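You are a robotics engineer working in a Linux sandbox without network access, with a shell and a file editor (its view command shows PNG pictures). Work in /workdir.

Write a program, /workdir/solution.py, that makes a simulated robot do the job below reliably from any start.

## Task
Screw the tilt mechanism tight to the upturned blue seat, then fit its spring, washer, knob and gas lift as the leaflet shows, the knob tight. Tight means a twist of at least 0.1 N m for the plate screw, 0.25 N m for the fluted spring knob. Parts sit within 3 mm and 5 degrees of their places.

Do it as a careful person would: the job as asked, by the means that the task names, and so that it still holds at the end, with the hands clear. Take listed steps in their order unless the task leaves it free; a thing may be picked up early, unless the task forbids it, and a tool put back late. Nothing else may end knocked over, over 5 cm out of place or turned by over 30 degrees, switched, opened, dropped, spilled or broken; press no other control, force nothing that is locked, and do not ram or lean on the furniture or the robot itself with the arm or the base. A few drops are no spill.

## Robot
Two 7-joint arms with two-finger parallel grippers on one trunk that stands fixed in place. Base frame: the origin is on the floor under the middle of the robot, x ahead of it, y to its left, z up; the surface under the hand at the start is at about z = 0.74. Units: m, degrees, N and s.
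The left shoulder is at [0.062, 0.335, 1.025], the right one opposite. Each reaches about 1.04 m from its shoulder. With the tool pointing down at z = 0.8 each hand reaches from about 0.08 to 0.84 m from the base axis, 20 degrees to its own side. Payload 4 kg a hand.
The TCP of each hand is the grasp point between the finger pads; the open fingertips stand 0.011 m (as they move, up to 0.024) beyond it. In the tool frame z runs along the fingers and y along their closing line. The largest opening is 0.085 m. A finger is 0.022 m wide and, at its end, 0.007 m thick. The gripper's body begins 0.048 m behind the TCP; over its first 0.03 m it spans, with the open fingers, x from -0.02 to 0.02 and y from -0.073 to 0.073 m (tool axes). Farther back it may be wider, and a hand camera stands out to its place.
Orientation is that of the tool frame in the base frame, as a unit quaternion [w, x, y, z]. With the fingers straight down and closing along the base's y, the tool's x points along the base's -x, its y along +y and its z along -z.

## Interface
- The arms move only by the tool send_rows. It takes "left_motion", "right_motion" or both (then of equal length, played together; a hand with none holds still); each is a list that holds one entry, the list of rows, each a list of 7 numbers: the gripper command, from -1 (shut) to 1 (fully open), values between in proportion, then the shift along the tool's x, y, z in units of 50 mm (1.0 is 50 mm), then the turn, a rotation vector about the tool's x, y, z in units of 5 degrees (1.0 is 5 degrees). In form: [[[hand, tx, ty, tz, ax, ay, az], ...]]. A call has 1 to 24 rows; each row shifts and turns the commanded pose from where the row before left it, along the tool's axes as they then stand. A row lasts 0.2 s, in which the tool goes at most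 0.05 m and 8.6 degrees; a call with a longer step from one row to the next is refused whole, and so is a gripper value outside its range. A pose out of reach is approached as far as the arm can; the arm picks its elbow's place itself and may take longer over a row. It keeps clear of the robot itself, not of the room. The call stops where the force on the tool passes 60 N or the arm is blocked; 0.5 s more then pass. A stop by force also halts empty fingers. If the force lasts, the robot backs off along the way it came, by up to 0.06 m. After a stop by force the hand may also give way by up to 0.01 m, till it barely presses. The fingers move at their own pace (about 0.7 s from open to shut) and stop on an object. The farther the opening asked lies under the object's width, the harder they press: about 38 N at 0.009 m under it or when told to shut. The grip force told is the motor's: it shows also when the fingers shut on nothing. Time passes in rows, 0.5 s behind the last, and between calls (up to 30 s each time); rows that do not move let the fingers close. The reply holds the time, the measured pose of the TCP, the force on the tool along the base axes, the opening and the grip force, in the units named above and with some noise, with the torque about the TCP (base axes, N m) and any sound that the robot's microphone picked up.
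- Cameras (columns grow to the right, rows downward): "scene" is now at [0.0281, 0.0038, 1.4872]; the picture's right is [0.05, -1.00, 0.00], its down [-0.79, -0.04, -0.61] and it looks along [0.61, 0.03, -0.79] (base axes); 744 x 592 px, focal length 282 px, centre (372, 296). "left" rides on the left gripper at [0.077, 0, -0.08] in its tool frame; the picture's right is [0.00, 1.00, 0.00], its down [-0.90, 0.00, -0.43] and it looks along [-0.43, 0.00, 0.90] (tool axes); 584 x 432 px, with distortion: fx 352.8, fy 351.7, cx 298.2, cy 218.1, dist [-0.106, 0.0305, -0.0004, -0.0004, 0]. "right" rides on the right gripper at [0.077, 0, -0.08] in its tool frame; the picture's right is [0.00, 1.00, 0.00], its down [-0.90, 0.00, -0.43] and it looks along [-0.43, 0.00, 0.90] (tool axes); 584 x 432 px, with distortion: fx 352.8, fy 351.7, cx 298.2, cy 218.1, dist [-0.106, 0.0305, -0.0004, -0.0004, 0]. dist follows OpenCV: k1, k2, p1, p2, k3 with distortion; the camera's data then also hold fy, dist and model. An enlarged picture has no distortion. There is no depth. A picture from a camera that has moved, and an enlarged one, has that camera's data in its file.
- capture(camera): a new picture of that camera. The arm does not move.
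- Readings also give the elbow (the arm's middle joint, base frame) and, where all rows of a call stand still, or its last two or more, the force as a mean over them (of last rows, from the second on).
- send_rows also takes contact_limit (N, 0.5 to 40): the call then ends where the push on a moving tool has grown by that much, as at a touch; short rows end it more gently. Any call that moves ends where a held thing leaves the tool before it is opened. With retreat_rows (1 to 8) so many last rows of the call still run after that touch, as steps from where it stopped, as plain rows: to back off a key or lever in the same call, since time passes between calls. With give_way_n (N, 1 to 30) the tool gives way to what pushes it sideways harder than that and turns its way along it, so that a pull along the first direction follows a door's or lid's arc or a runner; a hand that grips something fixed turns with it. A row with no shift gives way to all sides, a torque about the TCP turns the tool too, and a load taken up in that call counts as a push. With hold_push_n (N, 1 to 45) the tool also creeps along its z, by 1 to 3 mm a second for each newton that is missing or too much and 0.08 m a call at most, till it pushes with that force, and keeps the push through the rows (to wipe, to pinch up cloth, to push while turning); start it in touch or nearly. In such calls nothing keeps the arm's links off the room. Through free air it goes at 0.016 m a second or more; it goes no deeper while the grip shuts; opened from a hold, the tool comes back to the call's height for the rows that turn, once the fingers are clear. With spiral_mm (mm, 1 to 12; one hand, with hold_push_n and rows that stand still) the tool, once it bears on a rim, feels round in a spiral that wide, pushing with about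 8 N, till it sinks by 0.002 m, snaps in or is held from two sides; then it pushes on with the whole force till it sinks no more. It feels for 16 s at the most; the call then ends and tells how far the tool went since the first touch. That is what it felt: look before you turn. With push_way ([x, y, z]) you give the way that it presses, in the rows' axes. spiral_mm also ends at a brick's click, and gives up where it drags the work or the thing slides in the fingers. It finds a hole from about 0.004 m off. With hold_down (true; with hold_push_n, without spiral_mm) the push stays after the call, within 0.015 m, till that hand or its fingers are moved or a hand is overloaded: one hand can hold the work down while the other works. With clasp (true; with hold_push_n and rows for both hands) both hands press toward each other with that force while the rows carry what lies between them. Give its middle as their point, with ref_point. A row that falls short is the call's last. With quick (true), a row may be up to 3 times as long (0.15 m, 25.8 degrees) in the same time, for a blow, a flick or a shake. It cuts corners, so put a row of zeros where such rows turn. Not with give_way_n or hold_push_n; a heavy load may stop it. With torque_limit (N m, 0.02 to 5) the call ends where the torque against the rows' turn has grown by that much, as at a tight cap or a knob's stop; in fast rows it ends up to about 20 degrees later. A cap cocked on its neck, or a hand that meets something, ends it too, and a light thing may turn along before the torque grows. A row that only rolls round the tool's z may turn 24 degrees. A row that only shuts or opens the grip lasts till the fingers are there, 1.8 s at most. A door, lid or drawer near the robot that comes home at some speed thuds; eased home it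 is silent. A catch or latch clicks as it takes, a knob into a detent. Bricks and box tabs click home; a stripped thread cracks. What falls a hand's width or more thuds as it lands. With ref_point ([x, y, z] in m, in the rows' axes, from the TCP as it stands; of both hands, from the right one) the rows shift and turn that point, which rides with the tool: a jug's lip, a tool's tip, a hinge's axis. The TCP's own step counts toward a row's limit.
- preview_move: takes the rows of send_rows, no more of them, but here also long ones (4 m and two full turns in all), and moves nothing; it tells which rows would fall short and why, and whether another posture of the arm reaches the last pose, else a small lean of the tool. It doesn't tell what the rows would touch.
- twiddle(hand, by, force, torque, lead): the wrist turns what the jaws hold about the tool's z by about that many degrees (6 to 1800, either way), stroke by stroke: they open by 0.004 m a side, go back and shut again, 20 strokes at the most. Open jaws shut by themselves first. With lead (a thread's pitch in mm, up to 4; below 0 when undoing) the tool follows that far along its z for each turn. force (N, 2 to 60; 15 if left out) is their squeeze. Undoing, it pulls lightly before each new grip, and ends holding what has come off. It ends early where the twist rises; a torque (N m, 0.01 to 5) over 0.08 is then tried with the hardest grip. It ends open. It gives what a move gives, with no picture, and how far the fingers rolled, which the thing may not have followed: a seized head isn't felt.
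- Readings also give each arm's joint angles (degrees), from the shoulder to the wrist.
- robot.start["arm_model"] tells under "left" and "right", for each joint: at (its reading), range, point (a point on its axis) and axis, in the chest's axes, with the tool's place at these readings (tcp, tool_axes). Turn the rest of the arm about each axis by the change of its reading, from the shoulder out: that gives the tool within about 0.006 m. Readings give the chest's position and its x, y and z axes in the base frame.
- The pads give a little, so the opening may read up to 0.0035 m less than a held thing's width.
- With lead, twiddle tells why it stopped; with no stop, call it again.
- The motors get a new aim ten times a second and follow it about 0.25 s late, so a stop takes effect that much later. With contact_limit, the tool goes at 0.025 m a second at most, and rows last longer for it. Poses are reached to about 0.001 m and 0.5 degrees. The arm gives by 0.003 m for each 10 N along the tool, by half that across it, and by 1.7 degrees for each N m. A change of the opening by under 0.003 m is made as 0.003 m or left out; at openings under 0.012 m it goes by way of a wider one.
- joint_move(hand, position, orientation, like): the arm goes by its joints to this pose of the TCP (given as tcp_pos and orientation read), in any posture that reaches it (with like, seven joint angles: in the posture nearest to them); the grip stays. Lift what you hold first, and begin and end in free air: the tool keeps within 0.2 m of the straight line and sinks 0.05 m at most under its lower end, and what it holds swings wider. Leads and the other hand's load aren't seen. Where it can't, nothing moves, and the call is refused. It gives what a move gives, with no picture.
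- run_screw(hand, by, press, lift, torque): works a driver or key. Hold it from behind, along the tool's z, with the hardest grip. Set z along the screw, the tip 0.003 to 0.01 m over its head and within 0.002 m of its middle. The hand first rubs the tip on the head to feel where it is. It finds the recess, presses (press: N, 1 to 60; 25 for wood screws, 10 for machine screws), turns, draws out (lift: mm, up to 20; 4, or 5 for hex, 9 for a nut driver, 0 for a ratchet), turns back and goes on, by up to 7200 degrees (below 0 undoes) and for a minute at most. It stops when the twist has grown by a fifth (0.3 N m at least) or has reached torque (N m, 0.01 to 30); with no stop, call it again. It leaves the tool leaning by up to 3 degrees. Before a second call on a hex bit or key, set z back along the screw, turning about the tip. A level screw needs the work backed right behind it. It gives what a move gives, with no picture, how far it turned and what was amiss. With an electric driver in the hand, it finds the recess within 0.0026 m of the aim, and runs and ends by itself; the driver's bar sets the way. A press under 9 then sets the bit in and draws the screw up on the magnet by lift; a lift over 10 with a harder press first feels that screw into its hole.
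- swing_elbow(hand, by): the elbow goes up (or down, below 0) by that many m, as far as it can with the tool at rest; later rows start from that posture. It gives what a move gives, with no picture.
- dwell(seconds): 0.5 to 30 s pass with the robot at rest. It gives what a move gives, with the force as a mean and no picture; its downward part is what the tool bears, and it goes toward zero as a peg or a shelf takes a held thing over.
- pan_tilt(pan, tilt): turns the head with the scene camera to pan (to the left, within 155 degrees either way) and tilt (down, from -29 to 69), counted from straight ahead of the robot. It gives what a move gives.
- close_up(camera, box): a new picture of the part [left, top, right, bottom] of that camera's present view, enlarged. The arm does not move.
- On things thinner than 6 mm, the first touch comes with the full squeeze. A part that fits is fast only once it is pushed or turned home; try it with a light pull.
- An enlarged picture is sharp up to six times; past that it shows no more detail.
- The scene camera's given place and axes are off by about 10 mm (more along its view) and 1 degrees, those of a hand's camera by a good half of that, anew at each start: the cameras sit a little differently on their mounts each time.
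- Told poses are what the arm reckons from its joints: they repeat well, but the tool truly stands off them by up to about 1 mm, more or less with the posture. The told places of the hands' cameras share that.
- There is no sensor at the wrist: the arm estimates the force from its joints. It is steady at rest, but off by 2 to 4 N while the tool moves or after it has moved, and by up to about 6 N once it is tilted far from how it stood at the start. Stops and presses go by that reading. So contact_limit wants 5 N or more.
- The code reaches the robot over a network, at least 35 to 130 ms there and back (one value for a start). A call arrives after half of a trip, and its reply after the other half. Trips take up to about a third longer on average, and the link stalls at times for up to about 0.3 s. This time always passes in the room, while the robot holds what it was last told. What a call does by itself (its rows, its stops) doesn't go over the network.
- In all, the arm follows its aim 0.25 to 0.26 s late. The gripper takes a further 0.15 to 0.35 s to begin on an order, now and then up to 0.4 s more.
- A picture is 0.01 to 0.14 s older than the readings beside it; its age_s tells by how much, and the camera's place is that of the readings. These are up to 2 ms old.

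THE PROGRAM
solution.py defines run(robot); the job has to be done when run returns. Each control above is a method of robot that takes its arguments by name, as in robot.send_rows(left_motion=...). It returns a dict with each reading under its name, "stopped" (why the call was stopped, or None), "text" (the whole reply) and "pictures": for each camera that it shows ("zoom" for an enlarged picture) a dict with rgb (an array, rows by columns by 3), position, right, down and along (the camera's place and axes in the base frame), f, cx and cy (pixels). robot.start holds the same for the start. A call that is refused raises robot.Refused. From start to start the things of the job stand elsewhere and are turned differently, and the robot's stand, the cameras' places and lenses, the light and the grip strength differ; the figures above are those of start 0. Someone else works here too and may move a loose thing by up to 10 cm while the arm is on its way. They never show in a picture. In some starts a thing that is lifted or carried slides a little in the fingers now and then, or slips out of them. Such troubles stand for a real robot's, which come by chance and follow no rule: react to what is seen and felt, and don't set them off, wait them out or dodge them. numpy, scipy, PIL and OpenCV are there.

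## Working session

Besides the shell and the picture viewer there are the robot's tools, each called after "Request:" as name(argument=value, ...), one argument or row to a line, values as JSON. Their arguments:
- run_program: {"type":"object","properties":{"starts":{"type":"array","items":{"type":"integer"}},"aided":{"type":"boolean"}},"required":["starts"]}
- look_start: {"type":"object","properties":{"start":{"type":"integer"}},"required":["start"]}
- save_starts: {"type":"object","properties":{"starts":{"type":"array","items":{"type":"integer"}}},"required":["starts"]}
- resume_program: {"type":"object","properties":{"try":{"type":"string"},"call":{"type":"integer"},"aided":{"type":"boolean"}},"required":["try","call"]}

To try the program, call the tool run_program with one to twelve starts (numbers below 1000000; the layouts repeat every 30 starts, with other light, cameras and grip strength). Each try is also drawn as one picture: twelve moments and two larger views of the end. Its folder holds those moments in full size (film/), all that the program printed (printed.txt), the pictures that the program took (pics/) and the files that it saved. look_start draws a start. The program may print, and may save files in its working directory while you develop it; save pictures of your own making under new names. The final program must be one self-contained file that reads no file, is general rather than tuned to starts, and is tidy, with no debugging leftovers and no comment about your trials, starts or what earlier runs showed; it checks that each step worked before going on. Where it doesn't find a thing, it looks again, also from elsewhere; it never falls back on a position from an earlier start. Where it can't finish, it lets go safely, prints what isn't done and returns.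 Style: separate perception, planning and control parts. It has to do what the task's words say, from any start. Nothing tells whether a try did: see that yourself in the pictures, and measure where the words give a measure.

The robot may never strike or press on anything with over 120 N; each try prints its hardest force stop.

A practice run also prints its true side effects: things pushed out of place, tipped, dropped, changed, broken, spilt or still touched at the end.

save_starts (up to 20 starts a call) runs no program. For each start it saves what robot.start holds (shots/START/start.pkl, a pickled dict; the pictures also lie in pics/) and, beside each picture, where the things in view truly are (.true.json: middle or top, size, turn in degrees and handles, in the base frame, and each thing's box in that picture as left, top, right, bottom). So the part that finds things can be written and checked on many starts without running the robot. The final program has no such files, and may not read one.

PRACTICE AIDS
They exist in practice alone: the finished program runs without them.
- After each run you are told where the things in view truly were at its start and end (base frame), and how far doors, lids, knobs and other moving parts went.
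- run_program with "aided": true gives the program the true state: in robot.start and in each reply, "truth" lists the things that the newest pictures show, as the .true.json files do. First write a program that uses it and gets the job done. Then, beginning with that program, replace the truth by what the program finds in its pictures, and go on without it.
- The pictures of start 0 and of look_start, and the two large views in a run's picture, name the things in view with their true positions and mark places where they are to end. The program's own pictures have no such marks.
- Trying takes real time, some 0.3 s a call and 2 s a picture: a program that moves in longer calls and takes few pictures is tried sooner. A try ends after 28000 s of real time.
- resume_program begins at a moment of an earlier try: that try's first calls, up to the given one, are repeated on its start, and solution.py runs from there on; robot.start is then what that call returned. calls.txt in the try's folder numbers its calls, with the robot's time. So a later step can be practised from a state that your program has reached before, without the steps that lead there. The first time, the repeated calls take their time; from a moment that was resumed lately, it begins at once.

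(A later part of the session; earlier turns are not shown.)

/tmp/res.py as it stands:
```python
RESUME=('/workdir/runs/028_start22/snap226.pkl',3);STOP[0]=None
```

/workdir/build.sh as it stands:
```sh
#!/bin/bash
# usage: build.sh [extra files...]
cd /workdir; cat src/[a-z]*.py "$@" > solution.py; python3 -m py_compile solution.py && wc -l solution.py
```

```bash
cd /workdir && cat src/f_job.py
```

```text
# ======================================================================================
# The job
# ======================================================================================

BOARD_TOP, SEAT_TOP = TABLE + 0.009, TABLE + 0.055
# For each kind, the least score by colour worth a closer look, and the least evidence of edges.
CONVINCING = {SCREW: (0.3, 0.23), SPRING: (0.3, 0.45), WASHER: (0.2, 0.55), KNOB: (0.4, 0.45)}
# Heights in the mechanism's frame at which the feet of the parts come to rest on the stud.
ON_STUD = {SPRING: 0.028, WASHER: 0.0695, KNOB: 0.0835}
SCREW_LOOSE, SCREW_TIGHT, KNOB_TIGHT, LIFT_HOME = -0.012, -0.017, 0.076, 0.028


class Job:
    """The steps of the leaflet, each of which checks its own result."""

    def __init__(self, robot):
        self.link, self.world = Link(robot), World()
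        self.workers = {side: Worker(Arm(self.link, side, robot.start["arm_model"][side]), self.world)
                        for side in ("left", "right")}
        self.reaches = {side: worker.reach for side, worker in self.workers.items()}
        self.seat = self.mechanism = self.board = self.driver = self.lift = None
        self.tray = self.bare_seat = None
        self.screws, self.tight, self.last_seen = {}, set(), {}

    def use(self, side):
        """That arm's worker, with the other arm out of the way."""
        for other, worker in self.workers.items():
            if other != side:
                worker.park()
        return self.workers[side]

    def nearest(self, point):
        def effort(worker):
            return norm(point - worker.arm.kinematics.shoulder) + 0.1 * worker.parked + worker.holding
        return self.use(min(self.workers.values(), key=effort).arm.side)

    def insist(self, step, *arguments, times=5):
        """Does a step, and does it again after each mishap."""
        for left in reversed(range(times)):
            try:
                return step(*arguments)
            except Failure as failure:
                print(f"Mishap: {failure}.")
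                for worker in self.workers.values():
                    worker.recover()
                if not left:
                    raise

    # ---- Getting to know the table ----

    def get_ready(self):
        for worker in self.workers.values():
            calibrated = worker.arm.calibrate()
            worker.arm.jaws(WIDEST)
            worker.park()
            if not (calibrated or worker.arm.calibrate()):
                raise Failure(f"the {worker.arm.side} camera does not show the fingers")

    def look_round(self):
        view = self.link.overview(np.array(lattice((0.42, 0.95), (-0.6, 0.68), (TABLE, 1.0))))
        self.world.things.clear()

        def spot(kind, centre, half_y, yaws=(0,)):
            places = grid(centre, 0.24, half_y, 0.006)
            pose, score = likely_poses([view], kind, places, [turn(UP, yaw) for yaw in yaws])[0]
            if score < 0.35:
                raise Failure(f"the {kind.name} is not to be seen")
            return self.world.add(kind, pose)

        self.seat = spot(SEAT, np.array([0.68, 0.05, SEAT_TOP]), 0.4)
        left, right = (level(self.seat.pose.p + side * 0.4 * Y, BOARD_TOP) for side in (1, -1))
        self.mechanism = spot(MECHANISM, left, 0.24, range(-30, 31, 10))
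        self.lift = spot(GAS_LIFT, left, 0.24)
        self.board = spot(PARTS_BOARD, right, 0.24, (-8, 0, 8))
        self.driver = spot(DRIVER, right - 0.003 * UP, 0.24)

    def locate(self, side, thing, distance, yaw, outline=None, **options):
        """Finds one of the large things from above or in front, and again if it was far off."""
        kind, worker = thing.kind, self.use(side)
        for half in (0.07, 0.07, 0.13, 0.07):
            views = worker.survey(thing.middle, distance, [(0.05, 0.02), (-0.05, 0.02)], [()],
                                  subject=thing, **options)
            pose, merit = find_level(views, kind, thing.pose, half, yaw, outline)
            if merit > 0.42:
                shift, thing.pose = norm(pose.p - thing.pose.p), pose
                if shift < 0.05:
                    thing.sure = True
                    return
            else:
                distance += 0.04
        raise Failure(f"the {kind.name} was not found")

    def locate_standing(self, side, thing):
        self.locate(side, thing, 0.28, 10 * (thing.kind is DRIVER),
                    above(thing.kind, HOLDERS[thing.kind] + 0.002), pitches=(40, 30, 20))

    def map_table(self):
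        rough = self.seat.pose.p
        self.locate("left", self.seat, 0.35, 10)
        for thing in self.world.things[1:]:
            thing.pose = thing.pose.shifted(self.seat.pose.p - rough)
        self.locate_standing("left", self.lift)
        self.locate("left", self.mechanism, 0.33, 20)
        self.locate_standing("right", self.driver)
        self.locate("right", self.board, 0.3, 15)
        for thing in (self.seat, self.lift, self.mechanism, self.driver):
            self.world.surround(thing)
        self.tray = self.mechanism.pose

    # ---- The small parts ----

    def loose(self, kind):
        return [thing for thing in self.world.all(kind) if not thing.fitted]

    def examine(self, kind, point, slack=0.008):
        """Looks closely for a small thing near a point and notes it in the world."""
        size = kind.radius + slack
        spread = 0.04 + kind.radius
        for share in (1.0, 0.6, 0.3):
            try:
                views = self.nearest(point).survey(
                    point, 0.13 + 2.5 * kind.radius, share * spread * np.array([[1, -0.2], [0, 1], [-1, -0.2]]),
                    [(point, size + 0.01)])
                break
            except Failure:
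                continue
        else:
            return
        views = [view.without(self.world.screens(decoys=False)) for view in views]
        holes = self.board.pose(RACK_HOLES) if kind is SCREW else ()
        pose, merit = find_round(views, kind, point, [slack, slack, 0.012], self.world.ground, holes)
        known = [norm(pose(kind.middle) - thing.middle) for thing in self.world.all(kind)]
        if merit > CONVINCING[kind][1] and min(known, default=1.0) > 0.005:
            self.world.add(kind, pose).sure = True

    def search(self, wanted, near, farthest):
        """Scans the table outward from a point till all that is wanted has been found."""
        stands = grid(near, 0.42, 1.1, 0.14).reshape(-1, 3)
        local = self.seat.pose.inverse()(stands)
        stands = stands[(np.abs(local[:, 0] + 0.04) < 0.2) & (np.abs(local[:, 1] + 0.05) < 0.6)]
        tried = {kind: [] for kind in wanted}
        for stand in sorted(stands[norm(stands - near) < farthest], key=lambda s: norm(s - near)):
            if all(len(self.loose(kind)) >= count for kind, count in wanted.items()):
                return
            stand[2] = min(self.world.ground(stand), SEAT_TOP)
            tiles = [(stand + [x, y, 0], 0.056) for x, y, _ in lattice((-0.045, 0.045), (-0.06, 0.06), [0])]
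            try:
                views = self.nearest(stand).survey(stand + 0.02 * UP, 0.23, [(0, 0.015)], tiles)
            except Failure:
                continue
            places = grid(stand, 0.09, 0.12, 0.003)
            places[..., 2] = self.world.ground(places)
            for kind in sorted(wanted, key=lambda kind: -kind.radius):
                views = [view.without(self.world.screens()) for view in views]
                for point in self.sightings(views, kind, places):
                    others = joined(*(t.shape for t in self.world.things if t.kind in LOOSE_PARTS))
                    if (len(self.loose(kind)) < wanted[kind] and distance(others, point) > 0.004
                            and all(norm(point - other) > 0.008 for other in tried[kind])):
                        tried[kind].append(point)
                        self.examine(kind, point)

    @staticmethod
    def sightings(views, kind, places):
        lowered = places - (kind is SCREW) * 0.007 * UP
        found = likely_poses(views, kind, lowered, [np.eye(3)], 3 * LOOSE_PARTS[kind])
        return [pose(kind.middle) for pose, score in found if score > CONVINCING[kind][0]]

    def at_hand(self, kind):
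        """The loose things of a kind, looked for anew where they may have moved."""
        for thing in self.loose(kind):
            if not thing.sure:
                self.world.things.remove(thing)
                self.last_seen[kind], before = thing.middle, self.loose(kind)
                self.examine(kind, level(thing.middle, self.world.ground(thing.middle) + kind.width / 2))
                if self.loose(kind) == before:
                    self.search({kind: len(before) + 1}, self.last_seen[kind], 0.22)
                for found in self.loose(kind)[len(before):]:
                    found.failed, found.moves = thing.failed, thing.moves
        if not self.loose(kind):
            self.search({kind: 1}, self.last_seen.get(kind, self.board.pose.p), 1.2)
        if not self.loose(kind):
            raise Failure(f"no {kind.name} was found")
        return self.loose(kind)

    def pick(self, plan):
        """Takes a small thing as planned, after a last look whether it is still there."""
        worker, thing = self.use(plan.side), plan.thing
        worker.spread(max(plan.grip.opening, 0.04))
        worker.travel(plan.take.shifted(0.035 * UP), [plan.take])
        view = worker.arm.look(thing.middle, thing.kind.radius + 0.015)
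        pose, merit = find_near([view], thing.kind.outline, thing.pose, [3, 3, 0.5], 0.8)
        if None not in thing.failed and (merit < 0.2 or norm(pose.p - thing.pose.p) > 3.5 * MM):
            thing.sure = False
            thing.failed.append(None)
            raise Failure(f"the {thing.kind.name} is not where it was")
        worker.take(thing, plan.grip, plan.take)
        worker.arm.shift(0.02 * UP, pace=0.25)
        return worker

    def fetch(self, kind, goal, rise):
        """Has one of the arms hold a thing ready for the goal; returns its worker and its plan."""
        for _ in range(8):
            things = self.at_hand(kind)
            in_the_way = [thing for thing in things if norm(thing.middle - goal.p) < 0.035]
            plan, final = plan_fitting(self.reaches, self.world, in_the_way or things, goal, rise)
            worker = self.pick(plan)
            if final:
                return worker, plan
            worker.set_down(plan.leave)
            plan.thing.failed.clear()
            plan.thing.moves += 1
        raise Failure(f"the {kind.name} does not come to lie well")

    def fit_into(self, worker, tool, mouth, radius, find, depth, enough):
        """Brings the load's foot into, or over, something of the mechanism whose mouth is given."""
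        tool = self.mechanism.pose.inverse() @ tool
        for hops in (worker.HOPS[:1], worker.HOPS[:7], worker.HOPS[:7], worker.HOPS):
            self.track()
            self.use(worker.arm.side)
            mechanism = self.mechanism.pose
            hover = (mechanism @ tool).shifted((mouth[2] + 0.014 - (tool @ worker.held).p[2]) * UP)
            views = worker.glimpse(mechanism(mouth), radius, hover, [mechanism @ tool])
            pose, merit = find(views, mechanism)
            if merit > 0.3:
                self.note_shift(pose.p - mechanism.p)
            elif len(hops) == 1:
                self.mechanism.sure = False
                continue
            target = (pose if merit > 0.3 else mechanism)(mouth)
            worker.check_load()
            goal = worker.tool_for(target - enough * UP)
            if room(worker.obstacles, laden_cloud(worker.grip.width), goal) < -2 * MM:
                raise Failure(f"the {worker.load.kind.name} has turned in the fingers")
            worker.travel(worker.tool_for(target + 0.012 * UP), [goal])
            if worker.insert(target, depth, enough, hops):
                return
        raise Failure(f"the {worker.load.kind.name} does not go in")

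    # ---- The mechanism ----

    def over_holes(self, thing):
        """Views from straight over the two near holes of the seat or the mechanism."""
        worker = self.use("right" if self.workers["left"].load is self.lift else "left")
        return [view.without(joined(*(grown(screw.shape, 4 * MM) for screw in self.screws.values())))
                for hole in thing.pose(HOLES[2:])
                for view in worker.survey(hole, 0.17, [(0, 0)], [(hole, 0.03)], (-25, -35, -15), thing)]

    def measure(self, thing, *outlines):
        """Measures the seat or the mechanism closely; returns the views."""
        views = self.over_holes(thing)
        pose, merit = find_flat(views, thing.pose, *outlines)
        thing.sure = merit > 0.4
        if not thing.sure:
            raise Failure(f"the {thing.kind.name} is not where it was")
        thing.pose = pose
        return views

    def note_shift(self, offset):
        """Takes note that some part of the work was seen off its place."""
        if norm(offset[:2]) > 3.5 * MM:
            self.world.shift_work(Pose(level(offset, 0)))
            self.mechanism.sure = False

    def track(self):
        """Measures the work anew if it may have slid."""
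        mechanism = self.mechanism
        if not mechanism.sure:
            pose, merit = find_flat(self.over_holes(mechanism), mechanism.pose, plate_edges)
            if merit < 0.35:
                views = self.nearest(mechanism.middle).survey(
                    mechanism.middle, 0.33, [(0.05, 0.02), (-0.05, 0.02)], [()], subject=mechanism)
                pose, merit = find_level(views, MECHANISM, mechanism.pose, 0.11, 15, by_colour=False)
            if merit < 0.35:
                raise Failure("the seat is not where it was")
            self.world.shift_work(pose @ mechanism.pose.inverse())
            mechanism.sure = True

    def carry_mechanism(self, goal):
        worker, mechanism = self.use("left"), self.mechanism
        grip = min(MECHANISM_GRIPS, key=lambda g: g.cost + worker.reach.strain(self.seat.pose @ g.tool))
        take, leave = mechanism.pose @ grip.tool, goal @ grip.tool
        worker.travel(take.shifted(0.09 * UP), [take, leave.shifted(0.03 * UP), leave])
        _, merit = find_near([worker.arm.look()], MECHANISM.outline, mechanism.pose, [4, 4, 0], 1.2)
        if merit < 0.3:
            mechanism.sure = False
            raise Failure("the tilt mechanism is not where it was")
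        worker.take(mechanism, grip, take)
        worker.arm.shift(0.012 * UP, pace=0.15, within=5 * MM)
        worker.set_down(goal @ worker.held.inverse(), HOLES)
        mechanism.pose = Pose(level(mechanism.pose.p, goal.p[2]), turn(UP, mechanism.pose.yaw))

    def seat_under(self, views):
        """Finds the seat with the mechanism on it; tells whether that could be done."""
        pose = self.bare_seat and find_weave(*self.bare_seat, views, self.mechanism.pose)
        self.seat.pose, self.seat.sure = pose or self.seat.pose, bool(pose)
        return self.seat.sure

    def mount_mechanism(self):
        """Sets the mechanism on the seat, again and again till its holes lie over the seat's."""
        mechanism, seat, aim = self.mechanism, self.seat, Pose()
        if not mechanism.sure:
            mechanism.pose = Pose(level(mechanism.pose.p, max(BOARD_TOP, height_at(
                seat.shape, mechanism.pose.p))), turn(UP, mechanism.pose.yaw))
            self.locate("left", mechanism, 0.33, 40)
        for tolerance in (0.7, 0.7, 0.8, 0.9, 1.0, 1.1, 1.2, 1.3, 1.3):
            on_seat = mechanism.pose.p[2] > SEAT_TOP - 0.01
            if not on_seat:
                if not seat.sure:
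                    self.locate("left", seat, 0.35, 10)
                self.bare_seat = self.measure(seat, insert_edges), seat.pose
            views = self.measure(mechanism, plate_edges, all_hole_edges)
            if on_seat and not self.seat_under(views):
                self.carry_mechanism(self.tray)
                continue
            miss = seat.pose.inverse() @ mechanism.pose
            worst = norm(miss(HOLES) - HOLES).max()
            if worst < tolerance * MM:
                mechanism.fitted = seat.fitted = True
                return
            if worst < 3 * MM:
                aim = aim @ Pose().toward(miss.inverse(), 0.5)
            self.carry_mechanism(seat.pose @ aim)
        raise Failure("the mechanism's holes do not meet the seat's")

    # ---- The screws ----

    def over_screw(self, index):
        head = self.mechanism.pose(HOLES[index] + 0.008 * UP)
        return self.nearest(head).survey(head, 0.15, [(0.035, 0), (-0.035, 0)], [(head, 0.027)],
                                         subject=self.screws[index])

    def screw_height(self, views, index):
        """How high the tip of the screw in a hole is over the seat; None if it is not seen in it."""
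        plate, merit = find_hole(views, self.mechanism.pose, HOLES[index], empty=False)
        if merit < 0.35:
            plate = self.mechanism.pose
        self.note_shift(plate.p - self.mechanism.pose.p)
        foot = Pose(plate(HOLES[index] + SCREW_LOOSE * UP))
        pose, merit = find_near(views, head_edges, foot, [8, 8, 9], 0.9)
        if merit < 0.55 or norm((pose.p - foot.p)[:2]) > 3.3 * MM:
            return None
        self.screws[index].pose = pose
        return pose.p[2] - plate.p[2]

    def screw_stands(self, index):
        """Whether the screw stands in its hole; one that does not is a loose part again."""
        screw = self.screws[index]
        for _ in range(2):
            self.track()
            height = self.screw_height(self.over_screw(index), index)
            screw.fitted = height is not None and height < SCREW_LOOSE + 0.006
            if screw.fitted or self.mechanism.sure:
                break
        if not screw.fitted:
            self.screws.pop(index).sure = False
        return screw.fitted

    def place_screw(self, index):
        self.track()
        hole = HOLES[index]
        worker, plan = self.fetch(SCREW, Pose(self.mechanism.pose(hole - 0.004 * UP)), 0.022)
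        bore = level(self.mechanism.pose.inverse()(self.seat.pose(hole)), PLATE_THICKNESS)
        self.fit_into(worker, plan.leave, bore, 0.005, functools.partial(find_hole, hole=hole),
                      0.0085, 0.0055)
        worker.release()
        self.screws[index] = plan.thing
        if not self.screw_stands(index):
            raise Failure("the screw does not stand in its hole")

    def take_standing(self, side, thing, grip, turns):
        """Has an arm hold the driver or the gas lift, drawn out of its holder from the side."""
        worker = self.use(side)
        if worker.holding:
            return worker
        self.locate_standing(side, thing)
        poses = [thing.pose @ Pose(R=turn(UP, a)) for a in turns]
        tool = plan_turn(worker.reach, self.world.obstacles(thing), grip, poses, 0.08)
        worker.spread(grip.opening)
        worker.travel(tool.shifted(-0.07 * unit(level(tool.axis, 0))), [tool, tool.shifted(0.1 * UP)])
        outline = above(thing.kind, 0.066)
        _, merit = find_near([worker.arm.look()], outline, thing.pose, [5, 5, 0.5], 1.5)
        if merit < 0.3:
            raise Failure(f"the {thing.kind.name} is not where it was")
        worker.take(thing, grip, tool)
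        worker.arm.shift(0.08 * UP, pace=0.25, within=5 * MM)
        return worker

    def drive_screw(self, index):
        screw, clicked = self.screws[index], False
        for hop in [0 * UP] * 3 + Worker.HOPS[1:7]:
            self.track()
            worker = self.take_standing("right", self.driver, DRIVER_GRIP, [0])
            head = screw.pose(SCREW.length * UP)
            tool = worker.side_for(head, head, 0.008)
            hover = tool.shifted(0.016 * UP)
            height = self.screw_height(worker.glimpse(head, 0.008, hover, [tool]), index)
            if height is None:
                if not self.screw_stands(index):
                    return
                height = screw.pose.p[2] - self.mechanism.pose.p[2]
                self.use("right").travel(hover, [tool])
            if clicked and height < SCREW_TIGHT + 2.2 * MM:
                return self.tight.add(index)
            worker.check_load()
            clicked = worker.drive(screw.pose(SCREW.length * UP) + 0.7 * hop)
        raise Failure("the driver does not tighten the screw")

    def return_driver(self):
        if self.workers["right"].holding:
            self.use("right").put_back()

    def fasten_mechanism(self):
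        for _ in range(3):
            for index in (3, 0, 1, 2):
                if index not in self.screws:
                    self.insist(self.place_screw, index, times=8)
            for index in (0, 3, 1, 2):
                if index not in self.tight:
                    self.insist(self.drive_screw, index, times=3)
            self.insist(self.return_driver, times=3)
            if len(self.tight) == len(HOLES):
                return
        raise Failure("the screws do not stay in their holes")

    # ---- Spring, washer, knob and gas lift ----

    def proud(self, thing, foot):
        """By how much a part on the mechanism is seen to stand higher than it should."""
        kind, goal = thing.kind, Pose(self.mechanism.pose(foot))
        middle = goal(kind.middle)
        views = self.nearest(middle).survey(middle, 0.15 + 1.5 * kind.radius, [(0.05, 0), (-0.05, 0)],
                                            [(middle, kind.radius + 0.02)], (15, 30, 0, 40, -15), thing)
        pose, merit = find_near(views, kind.outline, goal, [7, 7, 12], 1.2)
        thing.sure = merit > 0.35
        thing.pose = pose if thing.sure else goal
        return pose.p[2] - goal.p[2] if thing.sure else np.inf

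    def put_on_stud(self, kind):
        self.track()
        foot = level(STUD_TOP, ON_STUD[kind])
        depth = STUD_TOP[2] - foot[2]
        worker, plan = self.fetch(kind, Pose(self.mechanism.pose(foot)), depth + 0.014)
        self.fit_into(worker, plan.leave, STUD_TOP, 0.004, find_stud, depth + 0.004, depth - 0.005)
        worker.release()
        if self.proud(plan.thing, foot) > 0.004:
            raise Failure(f"the {kind.name} has not gone down the stud")
        plan.thing.fitted = True

    def tighten_knob(self):
        self.track()
        knob = self.world.all(KNOB)[0]
        for _ in range(4):
            side, grip, stroke = plan_stroke(self.reaches, self.world.obstacles(knob), knob.pose.p)
            travel = knob.pose.p[2] - self.mechanism.pose.p[2] - KNOB_TIGHT
            firm = self.use(side).wind(grip, stroke, max(travel, 0))
            if self.proud(knob, level(STUD_TOP, KNOB_TIGHT)) < 2.5 * MM and firm:
                return
        raise Failure("the knob does not come tight")

    def fit_lift(self):
        self.track()
        worker = self.take_standing("left", self.lift, LIFT_GRIP, range(-45, 46, 15))
        foot = level(SOCKET_TOP, LIFT_HOME)
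        tool = worker.side_for(self.mechanism.pose(foot), self.mechanism.pose(SOCKET_TOP), 0.016)
        self.fit_into(worker, tool, SOCKET_TOP, 0.016, find_socket, 0.033, 0.022)
        worker.arm.press(25, 2)
        worker.release()
        if self.proud(self.lift, foot) > 0.004:
            raise Failure("the gas lift has not gone home")
        self.lift.fitted = True

    def steps(self):
        insist = self.insist
        return [
            ("finding the parts", lambda: [insist(step, times=3) for step in (
                self.get_ready, self.look_round, self.map_table)]),
            ("putting the mechanism on the seat", lambda: insist(self.mount_mechanism)),
            ("finding the small parts", lambda: insist(self.search, LOOSE_PARTS, self.board.pose.p, 0.3)),
            ("screwing the mechanism tight", self.fasten_mechanism),
            ("fitting the spring", lambda: insist(self.put_on_stud, SPRING)),
            ("fitting the washer", lambda: insist(self.put_on_stud, WASHER)),
            ("fitting the knob", lambda: insist(self.put_on_stud, KNOB)),
            ("tightening the knob", lambda: insist(self.tighten_knob, times=3)),
            ("fitting the gas lift", lambda: insist(self.fit_lift))]

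    def stand_clear(self):
        for worker in self.workers.values():
            actions = [worker.recover, worker.let_go, worker.park]
            if worker.holding and worker.load.kind in HOLDERS:
                actions.insert(1, worker.put_back)
            for action in actions:
                try:
                    action()
                except Failure as failure:
                    print(f"While drawing back: {failure}.")


def run(robot):
    job = Job(robot)
    steps = job.steps()
    try:
        while steps:
            steps[0][1]()
            print(f"Done: {steps.pop(0)[0]}.")
    except Failure as failure:
        print(f"Gave up: {failure}. Not done: {'; '.join(name for name, _ in steps)}.")
    finally:
        job.stand_clear()
```

```bash
cd /workdir && ./build.sh && cat dev/hook.py && cat dev/j1.py && cat dev/res.sh && cat dev/sub.py
```

```text
2499 solution.py

# ---------------- dev hook ----------------
import pickle,time,traceback,sys,os,builtins
np.set_printoptions(precision=4,suppress=True,linewidth=200);cv2.setNumThreads(1)
TRACE=open('trace.txt','w');OUT=open('out.txt','w');NV=[0];LINK=[None];JOB=[None];TR={}
def P(*a): builtins.print('%d'%getattr(LINK[0],'n',0),*a,file=OUT,flush=True)
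def print(*a):
    P('##',*a,'t=%d'%LINK[0].readings['time_s'])
    if str(a[0]).startswith('Done'): snap(a[0])
    else:
        builtins.print(*a);MIS[0]+=1
        if MIS[0]>=MIS[1]: JOB[0].stand_clear=lambda:None;raise SystemExit_()
class SystemExit_(Exception): pass
MIS=[0,9]
def mm(v): return '['+' '.join('%.1f'%x for x in np.ravel(v)*1000)+']'
def extra(o):
    return [l[:160] for l in o['text'].split('\n') if l.strip() and not l.startswith(('time_s','left_','right_','chest','head pan','left joints','right joints'))]
_call=Link.call
def call(s,control,**k):
    LINK[0]=s;s.n=getattr(s,'n',0)+1
    try: o=_call(s,control,**k)
    except Failure as e: P('  refused',str(e)[:200]);raise
    if 'left_tcp_pos' in o:
        h=k.get('hand') or ('left' if 'left_motion' in k else 'right')
        builtins.print(s.n,'%.1f'%o['time_s'],control,h[0],len(k.get(h+'_motion',[[]])[0]),{a:b for a,b in k.items() if not a.endswith('motion') and a not in('like','orientation','position','hand','push_way')} or '',mm(o[h+'_tcp_pos']),'F',o[h+'_contact_force'],'T',o[h+'_wrist_torque'],'op',mm(o[h+'_opening']),str(o['stopped'] or '')[:40],file=TRACE,flush=True)
    if o.get('truth'):
        s.truth=o['truth']
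    if control=='preview_move':
        if 'would fall short' in str(o): P('  preview',str(o['text'])[:150].replace('\n',' '))
    elif control not in('close_up','capture'):
        e=[x for x in extra(o) if 'heard' in x or 'stop' not in x.lower()[:12]]
        if control=='joint_move': P('  joint_move',k['hand'])
        if (o['stopped'] and not 'contact_limit' in k) or any('heard' in x for x in e) or (o['stopped'] and 'left the' in o['stopped']): P('  ',control,str(o['stopped'])[:150],[x for x in e if 'heard' in x])
    return o
Link.call=call
NAMES={'seat':'blue task seat','tilt mechanism':'small tilt mechanism','parts board':'knob board','electric driver':'electric cross screwdriver','gas lift':'short gas lift','screw':'plate screw','spring':'tilt spring','washer':'spring washer','knob':'fluted spring knob'}
def true(name): return [t for t in getattr(LINK[0],'truth',None) or [] if t['name']==NAMES.get(name,name)]
def vs(kind,pose):
    c=pose(kind.middle+(0.04*X if kind is MECHANISM else 0));T=true(kind.name)
    if not T: return 'no truth'
    t=min(T,key=lambda t:norm(c-t['centre']));return 'err %s tilt %.0f/%s'%(mm(c-t['centre']),pose.tilt,t.get('tilt'))
def keep(view,tag,**k):
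    NV[0]+=1;s=LINK[0];view.name=NV[0]
    pickle.dump(dict(png=cv2.imencode('.png',view.rgb.astype(np.uint8))[1],f=view.f,cx=view.centre[0]+.5,cy=view.centre[1]+.5,p=view.pose.p,R=view.pose.R,tag=tag,n=s.n,truth=getattr(s,'truth',None),
      readings={a:b for a,b in s.readings.items() if a not in('pictures','truth','text','arm_model')},**k),open(f'v{NV[0]:03d}.pkl','wb'))
    return view
_look=Arm.look
def look(s,point=None,half=0.05):
    f=sys._getframe(1)
    while f.f_code.co_name in('_shoot','<listcomp>','survey','wrapped'): f=f.f_back
    return keep(_look(s,point,half),s.side[0]+' '+f.f_code.co_name,mount=(s.mount.p,s.mount.R),point=point)
Arm.look=look
def spy(owner,name,after=None,before=None):
    f=owner[name] if isinstance(owner,dict) else getattr(owner,name)
    def wrapped(*a,**k):
        if before: before(*a,**k)
        r=f(*a,**k)
        if after: after(r,*a,**k)
        return r
    if isinstance(owner,dict): owner[name]=wrapped
    else: setattr(owner,name,wrapped)
G=globals();FITS=[]
def vn(views): return 'v%d-%d'%(views[0].name,views[-1].name)
def fit(views,outline,pose,guess=None):
    for v in views: FITS.append((v.name,placed(outline(pose.inverse()(v.eye)),pose)[:,:3].astype(np.float32),guess and (guess.p,guess.R),(pose.p,pose.R)))
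    pickle.dump(FITS,open('fits.pkl','wb'))
def pitch_of(t): return round(np.degrees(np.arcsin(-t.R[2,0])))
spy(G,'find_mount',lambda r,*a:P('mount',mm(r[0].p-MOUNT.p),'%.2f'%r[1]))
spy(G,'find_level',lambda r,V,k,g,h,y,o=None,**kw:(fit(V,o or k.outline,r[0],g),P('level',k.name,vn(V),mm(r[0].p),'%.1f'%r[0].yaw,'q %.2f'%r[1],vs(k,r[0]))))
spy(G,'find_round',lambda r,V,k,m,*a:(fit(V,k.outline,r[0],Pose(m)),P('round',k.name,vn(V),mm(r[0](k.middle)),'from',mm(m-r[0](k.middle)),'q %.2f'%r[1],vs(k,r[0]))))
spy(G,'find_near',lambda r,V,o,p,*a:P(' near: no views') if not V else (fit(V,o,r[0],p),P(' near',sys._getframe(2).f_code.co_name,vn(V),mm(r[0].p-p.p),'q %.2f'%r[1])))
spy(G,'find_held',lambda r,v,k,p,pv:(fit([v],k.outline,r[0],p),P(' held',k.name,vn([v]),'foot',mm(r[0].p-p.p),'turn %.1f'%angle(r[0].axis,p.axis),'q %.2f'%r[1],vs(k,r[0]))))
spy(G,'plan_fitting',lambda r,*a:P('plan',r[0].side,r[0].thing.kind.name,mm(r[0].thing.middle),'final' if r[1] else 'rest','cost %.1f'%r[0].cost,pitch_of(r[0].take),pitch_of(r[0].leave),'w',mm(r[0].grip.width)))
spy(Worker,'take',lambda r,s,t,g,tool:P(' took',t.kind.name,'op',mm(s.arm.opening),'off',mm(s.arm.pose.p-tool.p),'F',s.arm.force))
LOW={}
spy(Worker,'lower',lambda r,s,z,*a:LOW.update(n=LOW['n']+1) if 'n' in LOW else P('  lower to',mm(z),'foot',mm(s.foot),'F',s.arm.force))
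spy(Worker,'insert',lambda r,s,m,d,e,h,*a:P('  insert',r,'taps',TAPS.pop('n',0),TAPS.pop('z',''),'foot-mouth',mm(s.foot-m)),lambda s,m,*a:TAPS.update(n=0,z='',m=m,w=s))
TAPS={}
spy(Arm,'feel',lambda r,s,o,l=6,v=0:TAPS.update(n=TAPS['n']+1,z=TAPS['z']+' %.1f'%((TAPS['w'].foot-TAPS['m'])[2]*1000)) if 'n' in TAPS and v==0.004 else 0)
spy(Job,'measure',lambda r,s,t,*o:P('measure',t.kind.name,'v%d'%NV[0],mm(t.pose.p),'%.2f'%t.pose.yaw,vs(t.kind,t.pose)))
spy(Job,'screw_height',lambda r,s,V,i:P('screw',i,r and mm(r)))
spy(G,'find_flat',lambda r,V,g,o,f=None:(fit(V,o,r[0],g),P(' flat',vn(V),mm(r[0].p-g.p),'%.2f'%(r[0].yaw-g.yaw),'q %.2f'%r[1])))
spy(G,'find_weave',lambda r,b,s,V,m:P(' weave',r and (mm(r.p-s.p),'miss',mm(((r.inverse()@m)(HOLES)-HOLES)[:,:2]))))
spy(Worker,'set_down',lambda r,s,*a:P('  set down, lowerings',LOW.pop('n',0)),lambda *a:LOW.update(n=0))
spy(Job,'proud',lambda r,s,t,f:P('inspect',t.kind.name,mm(r),vs(t.kind,t.pose)))
spy(Worker,'drive',lambda r,s,h:P('  drive',r,'seat',[(t['centre'],t['yaw']) for t in true('seat')]))
spy(Worker,'wind',lambda r,s,*a:P('  wind',r))
spy(Job,'__init__',lambda r,s,robot:(JOB.__setitem__(0,s),LINK.__setitem__(0,s.link)))
def snap(tag):
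    j=JOB[0];K={k.name:k for k in G.values() if isinstance(k,Kind)};I=j.world.things.index
    pickle.dump(dict(n=j.link.n,things=[(t.kind.name,t.pose.p,t.pose.R,t.sure,t.fitted,t.moves) for t in j.world.things],fixtures=j.world.fixtures,screws={i:I(t) for i,t in j.screws.items()},
        arms={s:(w.arm.mount.p,w.arm.mount.R,w.parked,w.arm.asked) for s,w in j.workers.items()},left=LEFT[0]),open('snap%d.pkl'%j.link.n,'wb'))
LEFT=[None];RESUME=None
_steps=Job.steps
def steps(j):
    S=_steps(j)
    if RESUME:
        d=pickle.load(open(RESUME[0],'rb'));K={k.name:k for k in G.values() if isinstance(k,Kind)}
        for n,p,R,a,b,c in d['things']: t=j.world.add(K[n],Pose(p,R));t.sure,t.fitted,t.moves=a,b or (n=='tilt mechanism' and RESUME[1]>1),c
        j.seat,j.mechanism,j.lift,j.board,j.driver=j.world.things[:5];j.world.fixtures=d['fixtures'];j.screws={i:j.world.things[k] for i,k in d['screws'].items()}
        for s,(p,R,pk,ask) in d['arms'].items(): w=j.workers[s];w.arm.mount=Pose(p,R);w.parked=pk;w.arm.asked=ask
        S=S[RESUME[1]:];j.link.n=d['n']
    return S[:STOP[0]]
STOP=[None];Job.steps=steps
_run=run
def run(robot):
    try: _run(robot)
    except SystemExit_: pass
    except Exception: P(traceback.format_exc());raise
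import pickle
def run(robot):
    job=Job(robot);rng=np.random.default_rng(int(robot.start['left_tcp_pos'][0]*1e4))
    for w in job.workers.values(): w.park()
    w=job.workers['right'];a=w.arm;K=a.kinematics;L=[]
    for k in range(70):
        goal=Pose([rng.uniform(.5,.72),rng.uniform(-.5,.15),.8],tool_axes(rng.uniform(-180,180),rng.choice([0,0,0,45,-25,30])))
        high=w.reach.transit(goal);Q=K.postures(high);Q=Q[K.comfort(Q)>7]
        if not len(Q): continue
        q=Q[rng.integers(len(Q))];q0=a.posture[0];p0=a.pose
        try:
            r=robot.joint_move(hand='right',position=high.p.tolist(),orientation=np.roll(Rotation.from_matrix(high.R).as_quat(),1).tolist(),like=np.degrees(q).tolist())
            t=r['time_s']-job.link.readings['time_s'];job.link.readings=r;L.append((q0,q,a.posture[0],t,r['text']))
        except robot.Refused as e: L.append((q0,q,None,0,str(e)))
        pickle.dump(L,open('jm.pkl','wb'))
#!/bin/bash
# usage: res.sh RUNDIRGLOB CALL STEP [STOP]
cd /workdir; f=$(ls -d /workdir/runs/$1*/snap$2.pkl)
echo "RESUME=('$f',$3);STOP[0]=${4:-None}" > /tmp/res.py; ./build.sh dev/hook.py /tmp/res.py
def sub(f,a,b,n=1):
    f='/workdir/'+f
    s=open(f).read(); assert s.count(a)>=1,(f,a); open(f,'w').write(s.replace(a,b) if n==0 else s.replace(a,b,n))
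def between(f,a,b,new):
    f='/workdir/'+f;s=open(f).read();i=s.index(a);j=s.index(b,i) if b else len(s);open(f,'w').write(s[:i]+new+s[j:])
```

```bash
cd /workdir && ls runs | tail -20; ls runs/034_start0 | head -20; grep -v "refused\|joint_move\|preview" runs/034_start0/out.txt | cut -c1-220 | tail -120
```

```text
033_start20
033_start22
033_start25
033_start28
033_start3
033_start9
034_start0
034_start1
034_start10
034_start13
034_start16
034_start20
034_start22
034_start25
034_start28
034_start3
034_start5
034_start9
035_start0
035_start3
calls.txt
film
film.png
fits.pkl
out.txt
pics
printed.txt
snap479.pkl
snap624.pkl
snap67.pkl
solution.py
trace.txt
v001.pkl
v002.pkl
v003.pkl
v004.pkl
v005.pkl
v006.pkl
v007.pkl
v008.pkl
797  near pick v111-111 [0.1 -0.1 -0.5] q 0.66
804  took screw op [10.5] off [-0.5 -0.5 0.2] F [ 2.  -0.7  1.2]
819  near find_hole v112-113 [1.6 1.7 0.0] q 0.61
820  held screw v114-114 foot [-0.1 -0.1 -0.4] turn 0.2 q 0.59 err [1.0 0.0 0.1] tilt 0/1
825   lower to [789.4] foot [698.8 45.9 790.0] F [1.2 1.4 0.8]
825   insert True taps 1  -7.9 foot-mouth [0.1 0.7 -7.9]
837  near find_hole v115-116 [1.8 2.2 -0.0] q 0.78
837  near screw_height v115-116 [-2.5 -2.3 0.1] q 0.79
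837 screw 0 None
837 ## Mishap: the screw does not stand in its hole. t=1048
845 round screw v117-119 [692.7 41.5 795.1] from [6.2 4.5 8.1] q 0.18 err [-5.3 -3.5 0.1] tilt 31/0
860 round screw v124-126 [610.8 -50.2 809.2] from [4.1 -5.9 -6.5] q 0.00 err [35.8 79.8 14.2] tilt 84/0
868 round screw v127-129 [628.9 -49.7 812.5] from [-5.0 5.7 15.5] q 0.00 err [53.9 80.3 17.5] tilt 93/0
877 round screw v130-132 [768.3 -19.1 813.2] from [8.5 -6.9 -13.5] q 0.00 err [70.3 -64.1 18.2] tilt 51/0
885 round screw v133-135 [665.6 -49.9 810.5] from [9.3 -6.1 -7.8] q 0.00 err [-32.4 -94.9 15.5] tilt 89/0
894 round screw v136-138 [757.2 -11.0 820.2] from [7.7 -0.0 13.8] q 0.00 err [59.2 -56.0 25.2] tilt 74/0
906 round screw v139-141 [632.4 10.5 821.9] from [-8.6 -3.6 6.1] q 0.00 err [-65.6 -34.5 26.9] tilt 87/0
916 round screw v142-144 [769.4 106.7 809.2] from [-1.5 -6.8 -9.5] q 0.00 err [71.4 61.7 14.2] tilt 104/0
926 round screw v145-147 [795.7 39.9 790.1] from [-6.8 6.1 9.6] q 0.00 err [97.7 -5.1 -4.9] tilt 74/0
938 round screw v148-150 [700.6 131.7 788.4] from [7.2 4.2 11.3] q 0.00 err [2.6 86.7 -6.6] tilt 75/0
946 round screw v151-153 [620.7 123.8 808.7] from [-5.9 0.2 -9.0] q 0.00 err [-77.3 78.8 13.7] tilt 67/0
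954 round screw v154-156 [742.5 147.2 742.1] from [4.4 3.7 2.9] q 0.00 err [44.5 102.2 -52.9] tilt 88/0
964 round screw v157-159 [606.9 143.4 804.9] from [8.0 -4.5 -5.2] q 0.00 err [-91.1 98.4 9.9] tilt 99/0
978 round screw v164-166 [517.1 120.0 794.1] from [2.7 -5.0 5.6] q 0.00 err [-180.9 75.0 -0.9] tilt 180/0
990 round screw v167-169 [526.0 130.8 737.9] from [2.9 8.1 7.1] q 0.00 err [-172.0 85.8 -57.1] tilt 77/0
998 round screw v170-172 [506.4 83.3 786.1] from [7.4 -4.3 13.6] q 0.00 err [-191.6 38.3 -8.9] tilt 81/0
1006 round screw v173-175 [602.4 157.7 757.8] from [10.4 2.3 -12.8] q 0.00 err [-95.6 112.7 -37.2] tilt 73/0
1014 round screw v176-178 [496.3 41.2 785.0] from [8.5 1.8 14.7] q 0.00 err [-78.7 171.2 -10.0] tilt 74/0
1023 round screw v179-181 [587.1 154.7 754.6] from [-4.3 2.3 -9.6] q 0.00 err [-110.9 109.7 -40.4] tilt 91/0
1033 round screw v182-184 [548.4 134.9 788.5] from [-4.6 -8.0 11.2] q 0.00 err [-149.6 89.9 -6.5] tilt 51/0
1042 round screw v185-187 [500.8 102.8 752.9] from [-7.9 6.1 -7.9] q 0.00 err [-197.2 57.8 -42.1] tilt 54/0
1052 round screw v188-190 [611.9 -2.3 816.1] from [-5.1 -5.8 -16.4] q 0.00 err [-86.1 -47.3 21.1] tilt 98/0
1061 round screw v191-193 [480.9 4.5 817.2] from [2.9 -9.6 -17.5] q 0.00 err [-94.1 134.5 22.2] tilt 100/0
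1069 round screw v194-196 [490.7 68.7 791.6] from [2.2 1.3 8.1] q 0.00 err [-207.3 23.7 -3.4] tilt 177/0
1088 round screw v201-203 [790.1 -193.4 813.8] from [-7.3 -8.7 -14.1] q 0.00 err [215.1 -63.4 18.8] tilt 75/0
1098 round screw v204-206 [633.0 -101.7 824.1] from [-9.1 -7.3 3.9] q 0.00 err [58.0 28.3 29.1] tilt 46/0
1107 round screw v207-209 [611.2 -89.8 798.5] from [6.7 7.7 4.2] q 0.00 err [36.2 40.2 3.5] tilt 92/0
1117 round screw v210-212 [755.5 -216.3 787.1] from [0.4 8.3 12.6] q 0.00 err [180.5 -86.3 -7.9] tilt 81/0
1136 round screw v217-219 [736.3 125.2 789.2] from [4.6 -8.2 10.5] q 0.00 err [38.3 80.2 -5.8] tilt 73/0
1146 round screw v220-222 [672.2 136.9 812.4] from [8.7 -7.9 -12.7] q 0.00 err [-25.8 91.9 17.4] tilt 70/0
1162 round screw v227-229 [592.4 30.7 807.5] from [-6.5 -7.8 -7.8] q 0.00 err [-105.6 -14.3 12.5] tilt 88/0
1170 round screw v230-232 [605.9 5.7 786.7] from [-8.0 2.2 13.0] q 0.00 err [-92.1 -39.3 -8.3] tilt 96/0
1183 round screw v233-235 [501.4 -202.9 759.5] from [-8.6 -8.2 -14.5] q 0.00 err [-73.6 -72.9 -35.5] tilt 85/0
1191 round screw v236-238 [495.8 -198.4 785.6] from [9.1 8.4 14.1] q 0.00 err [-79.2 -68.4 -9.4] tilt 76/0
1201 round screw v239-241 [479.9 -187.3 759.1] from [4.0 -2.8 -14.1] q 0.00 err [-95.1 -57.3 -35.9] tilt 177/0
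1213 round screw v242-244 [489.0 -171.1 786.0] from [6.8 -0.9 13.7] q 0.00 err [-86.0 -41.1 -9.0] tilt 69/0
1221 round screw v245-247 [476.3 -79.6 787.6] from [4.5 -2.5 12.1] q 0.00 err [-98.7 50.4 -7.4] tilt 45/0
1230 round screw v248-250 [486.4 -127.1 808.9] from [9.5 0.1 -9.2] q 0.00 err [-88.6 2.9 13.9] tilt 97/0
1239 round screw v251-253 [481.6 16.0 785.0] from [5.2 -5.1 14.7] q 0.00 err [-93.4 146.0 -10.0] tilt 56/0
1248 round screw v254-256 [474.5 -21.9 810.8] from [9.4 -6.2 -11.1] q 0.00 err [-100.5 108.1 15.8] tilt 67/0
1260 round screw v257-259 [474.1 24.2 751.3] from [-2.3 1.7 -6.3] q 0.00 err [-100.9 154.2 -43.7] tilt 56/0
1278 round screw v264-266 [516.2 102.7 784.8] from [9.6 2.3 14.9] q 0.00 err [-181.8 57.7 -10.2] tilt 85/0
1287 round screw v267-269 [493.6 96.4 813.1] from [8.2 2.6 -13.4] q 0.00 err [-204.4 51.4 18.1] tilt 97/0
1295 round screw v270-272 [557.5 126.3 784.7] from [-7.7 -6.3 15.0] q 0.00 err [-140.5 81.3 -10.3] tilt 71/0
1304 round screw v273-275 [521.0 125.5 793.9] from [-4.2 0.4 5.8] q 0.00 err [-177.0 80.5 -1.1] tilt 34/0
1304 plan right screw [514.3 -475.8 743.0] rest cost 1.7 9 9 w [11.0]
1313  near pick v276-276 [1.5 0.2 0.3] q 0.58
1320  took screw op [10.9] off [0.2 0.8 1.2] F [2.3 2.6 1.9]
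1333   set down, lowerings 1
1342 round screw v277-279 [576.2 -506.4 742.8] from [0.7 -0.1 2.7] q 0.41 err [-0.8 -0.4 -1.2] tilt 81/82
1342 plan right screw [576.2 -506.4 742.8] final cost 3.5 -54 27 w [11.0]
1349  near pick v280-280 [0.6 0.2 -0.8] q 0.69
1354  took screw op [10.5] off [0.2 0.5 0.5] F [2.3 0.3 2.3]
1369  near find_hole v281-282 [1.4 1.7 -0.0] q 0.51
1370  held screw v283-283 foot [-0.2 -0.1 -0.4] turn 0.1 q 0.61 err [1.5 0.2 0.5] tilt 0/1
1376 ## Mishap: the right arm fell short by 6 mm. t=1607
1395   set down, lowerings 1
1407 round screw v284-286 [575.6 -505.7 742.6] from [1.0 -0.1 2.9] q 0.40 err [-1.4 -0.7 -1.4] tilt 81/82
1407 plan right screw [575.6 -505.7 742.6] final cost 3.9 -46 35 w [11.0]
1414  near pick v287-287 [0.4 -0.1 -0.8] q 0.56
1421  took screw op [10.9] off [-0.1 -0.4 0.1] F [ 1.2 -0.6  2.5]
1431  near find_hole v288-289 [-4.1 2.5 -0.0] q 0.38
1432  held screw v290-290 foot [-0.0 -0.2 -0.9] turn 0.8 q 0.54 err [1.5 -1.1 0.0] tilt 1/1
1438 ## Mishap: the right arm fell short by 6 mm. t=1693
1457   set down, lowerings 1
1467  flat v291-292 [4.1 -2.4 0.0] 0.08 q 0.80
1481 round screw v293-295 [576.3 -506.9 742.9] from [1.1 0.6 2.6] q 0.40 err [-0.7 -0.9 -1.1] tilt 81/82
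1481 plan right screw [576.3 -506.9 742.9] final cost 4.3 -40 41 w [11.0]
1486  near pick v296-296 [-0.1 0.2 -0.6] q 0.52
1493  took screw op [10.9] off [0.2 -0.8 0.5] F [1.3 0.9 1. ]
1503  near find_hole v297-298 [0.7 0.9 0.0] q 0.48
1504  held screw v299-299 foot [-0.2 -0.5 -0.4] turn 1.0 q 0.59 err [1.4 -0.6 0.1] tilt 1/2
1510 ## Mishap: the right arm fell short by 5 mm. t=1778
1528   set down, lowerings 1
1537 round screw v300-302 [575.4 -507.4 742.8] from [1.3 0.1 2.7] q 0.41 err [-1.6 -0.4 -1.2] tilt 81/82
1537 plan right screw [575.4 -507.4 742.8] final cost 5.0 -34 47 w [11.0]
1544  near pick v303-303 [0.4 -0.3 -0.7] q 0.48
1551  took screw op [10.5] off [0.4 0.1 0.2] F [0.3 1.2 1.4]
1561  near find_hole v304-305 [2.7 0.0 0.0] q 0.43
1562  held screw v306-306 foot [0.4 -0.1 -0.4] turn 0.9 q 0.54 err [1.6 -1.4 0.4] tilt 1/0
1568 ## Mishap: the right arm fell short by 5 mm. t=1847
1582   set down, lowerings 1
1595 round screw v307-309 [574.6 -506.4 742.6] from [1.3 -0.3 2.9] q 0.41 err [-1.4 -0.4 -1.4] tilt 81/82
1595 plan right screw [467.4 -453.8 742.7] rest cost 3.3 0 0 w [24.5]
1603  near pick v310-310 [1.6 -0.6 0.3] q 0.51
1608  took screw op [24.5] off [0.4 0.7 1.0] F [2.3 1.7 1.1]
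1619   set down, lowerings 1
1629 round screw v311-313 [592.0 -552.5 742.5] from [0.0 -0.1 3.0] q 0.47 err [-1.0 -0.5 -1.5] tilt 81/81
1629 plan right screw [592.0 -552.5 742.5] final cost 3.4 -54 27 w [11.0]
1636  near pick v314-314 [0.8 -0.1 0.3] q 0.54
1641  took screw op [10.5] off [0.4 0.1 0.8] F [1.  0.2 3.2]
1651  near find_hole v315-316 [0.5 0.9 0.0] q 0.51
1652  held screw v317-317 foot [-0.0 -0.3 -0.3] turn 0.3 q 0.54 err [0.8 0.0 -0.4] tilt 0/2
1658 ## Mishap: the right arm fell short by 5 mm. t=1964
1674   set down, lowerings 1
1683 round screw v318-320 [592.4 -552.3 742.6] from [0.5 -0.1 2.9] q 0.44 err [-0.6 -0.3 -1.4] tilt 81/81
1683 plan right screw [592.4 -552.3 742.6] final cost 4.0 -46 35 w [11.0]
1690  near pick v321-321 [0.5 0.1 -0.7] q 0.52
1697  took screw op [10.5] off [0.5 0.1 1.2] F [4.3 0.7 2.9]
1707  near find_hole v322-323 [0.8 2.7 0.0] q 0.39
1708  held screw v324-324 foot [-0.1 -0.1 -0.3] turn 0.2 q 0.56 err [2.3 -1.1 0.5] tilt 0/1
1714 ## Mishap: the right arm fell short by 6 mm. t=2036
1730   set down, lowerings 1
1740 round screw v325-327 [592.9 -551.6 743.3] from [0.5 -0.7 2.2] q 0.45 err [-1.1 -0.6 -0.7] tilt 81/81
1740 plan right screw [592.9 -551.6 743.3] final cost 4.3 -40 41 w [11.0]
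1747  near pick v328-328 [2.4 1.4 -0.7] q 0.47
1753  took screw op [10.9] off [0.3 -0.4 0.1] F [ 0.8 -0.3  0.8]
1764  near find_hole v329-330 [1.4 0.9 0.0] q 0.49
1765  held screw v331-331 foot [-0.2 -0.4 -0.3] turn 0.8 q 0.60 err [1.3 -0.8 0.0] tilt 1/2
1771 ## Mishap: the right arm fell short by 5 mm. t=2106
```

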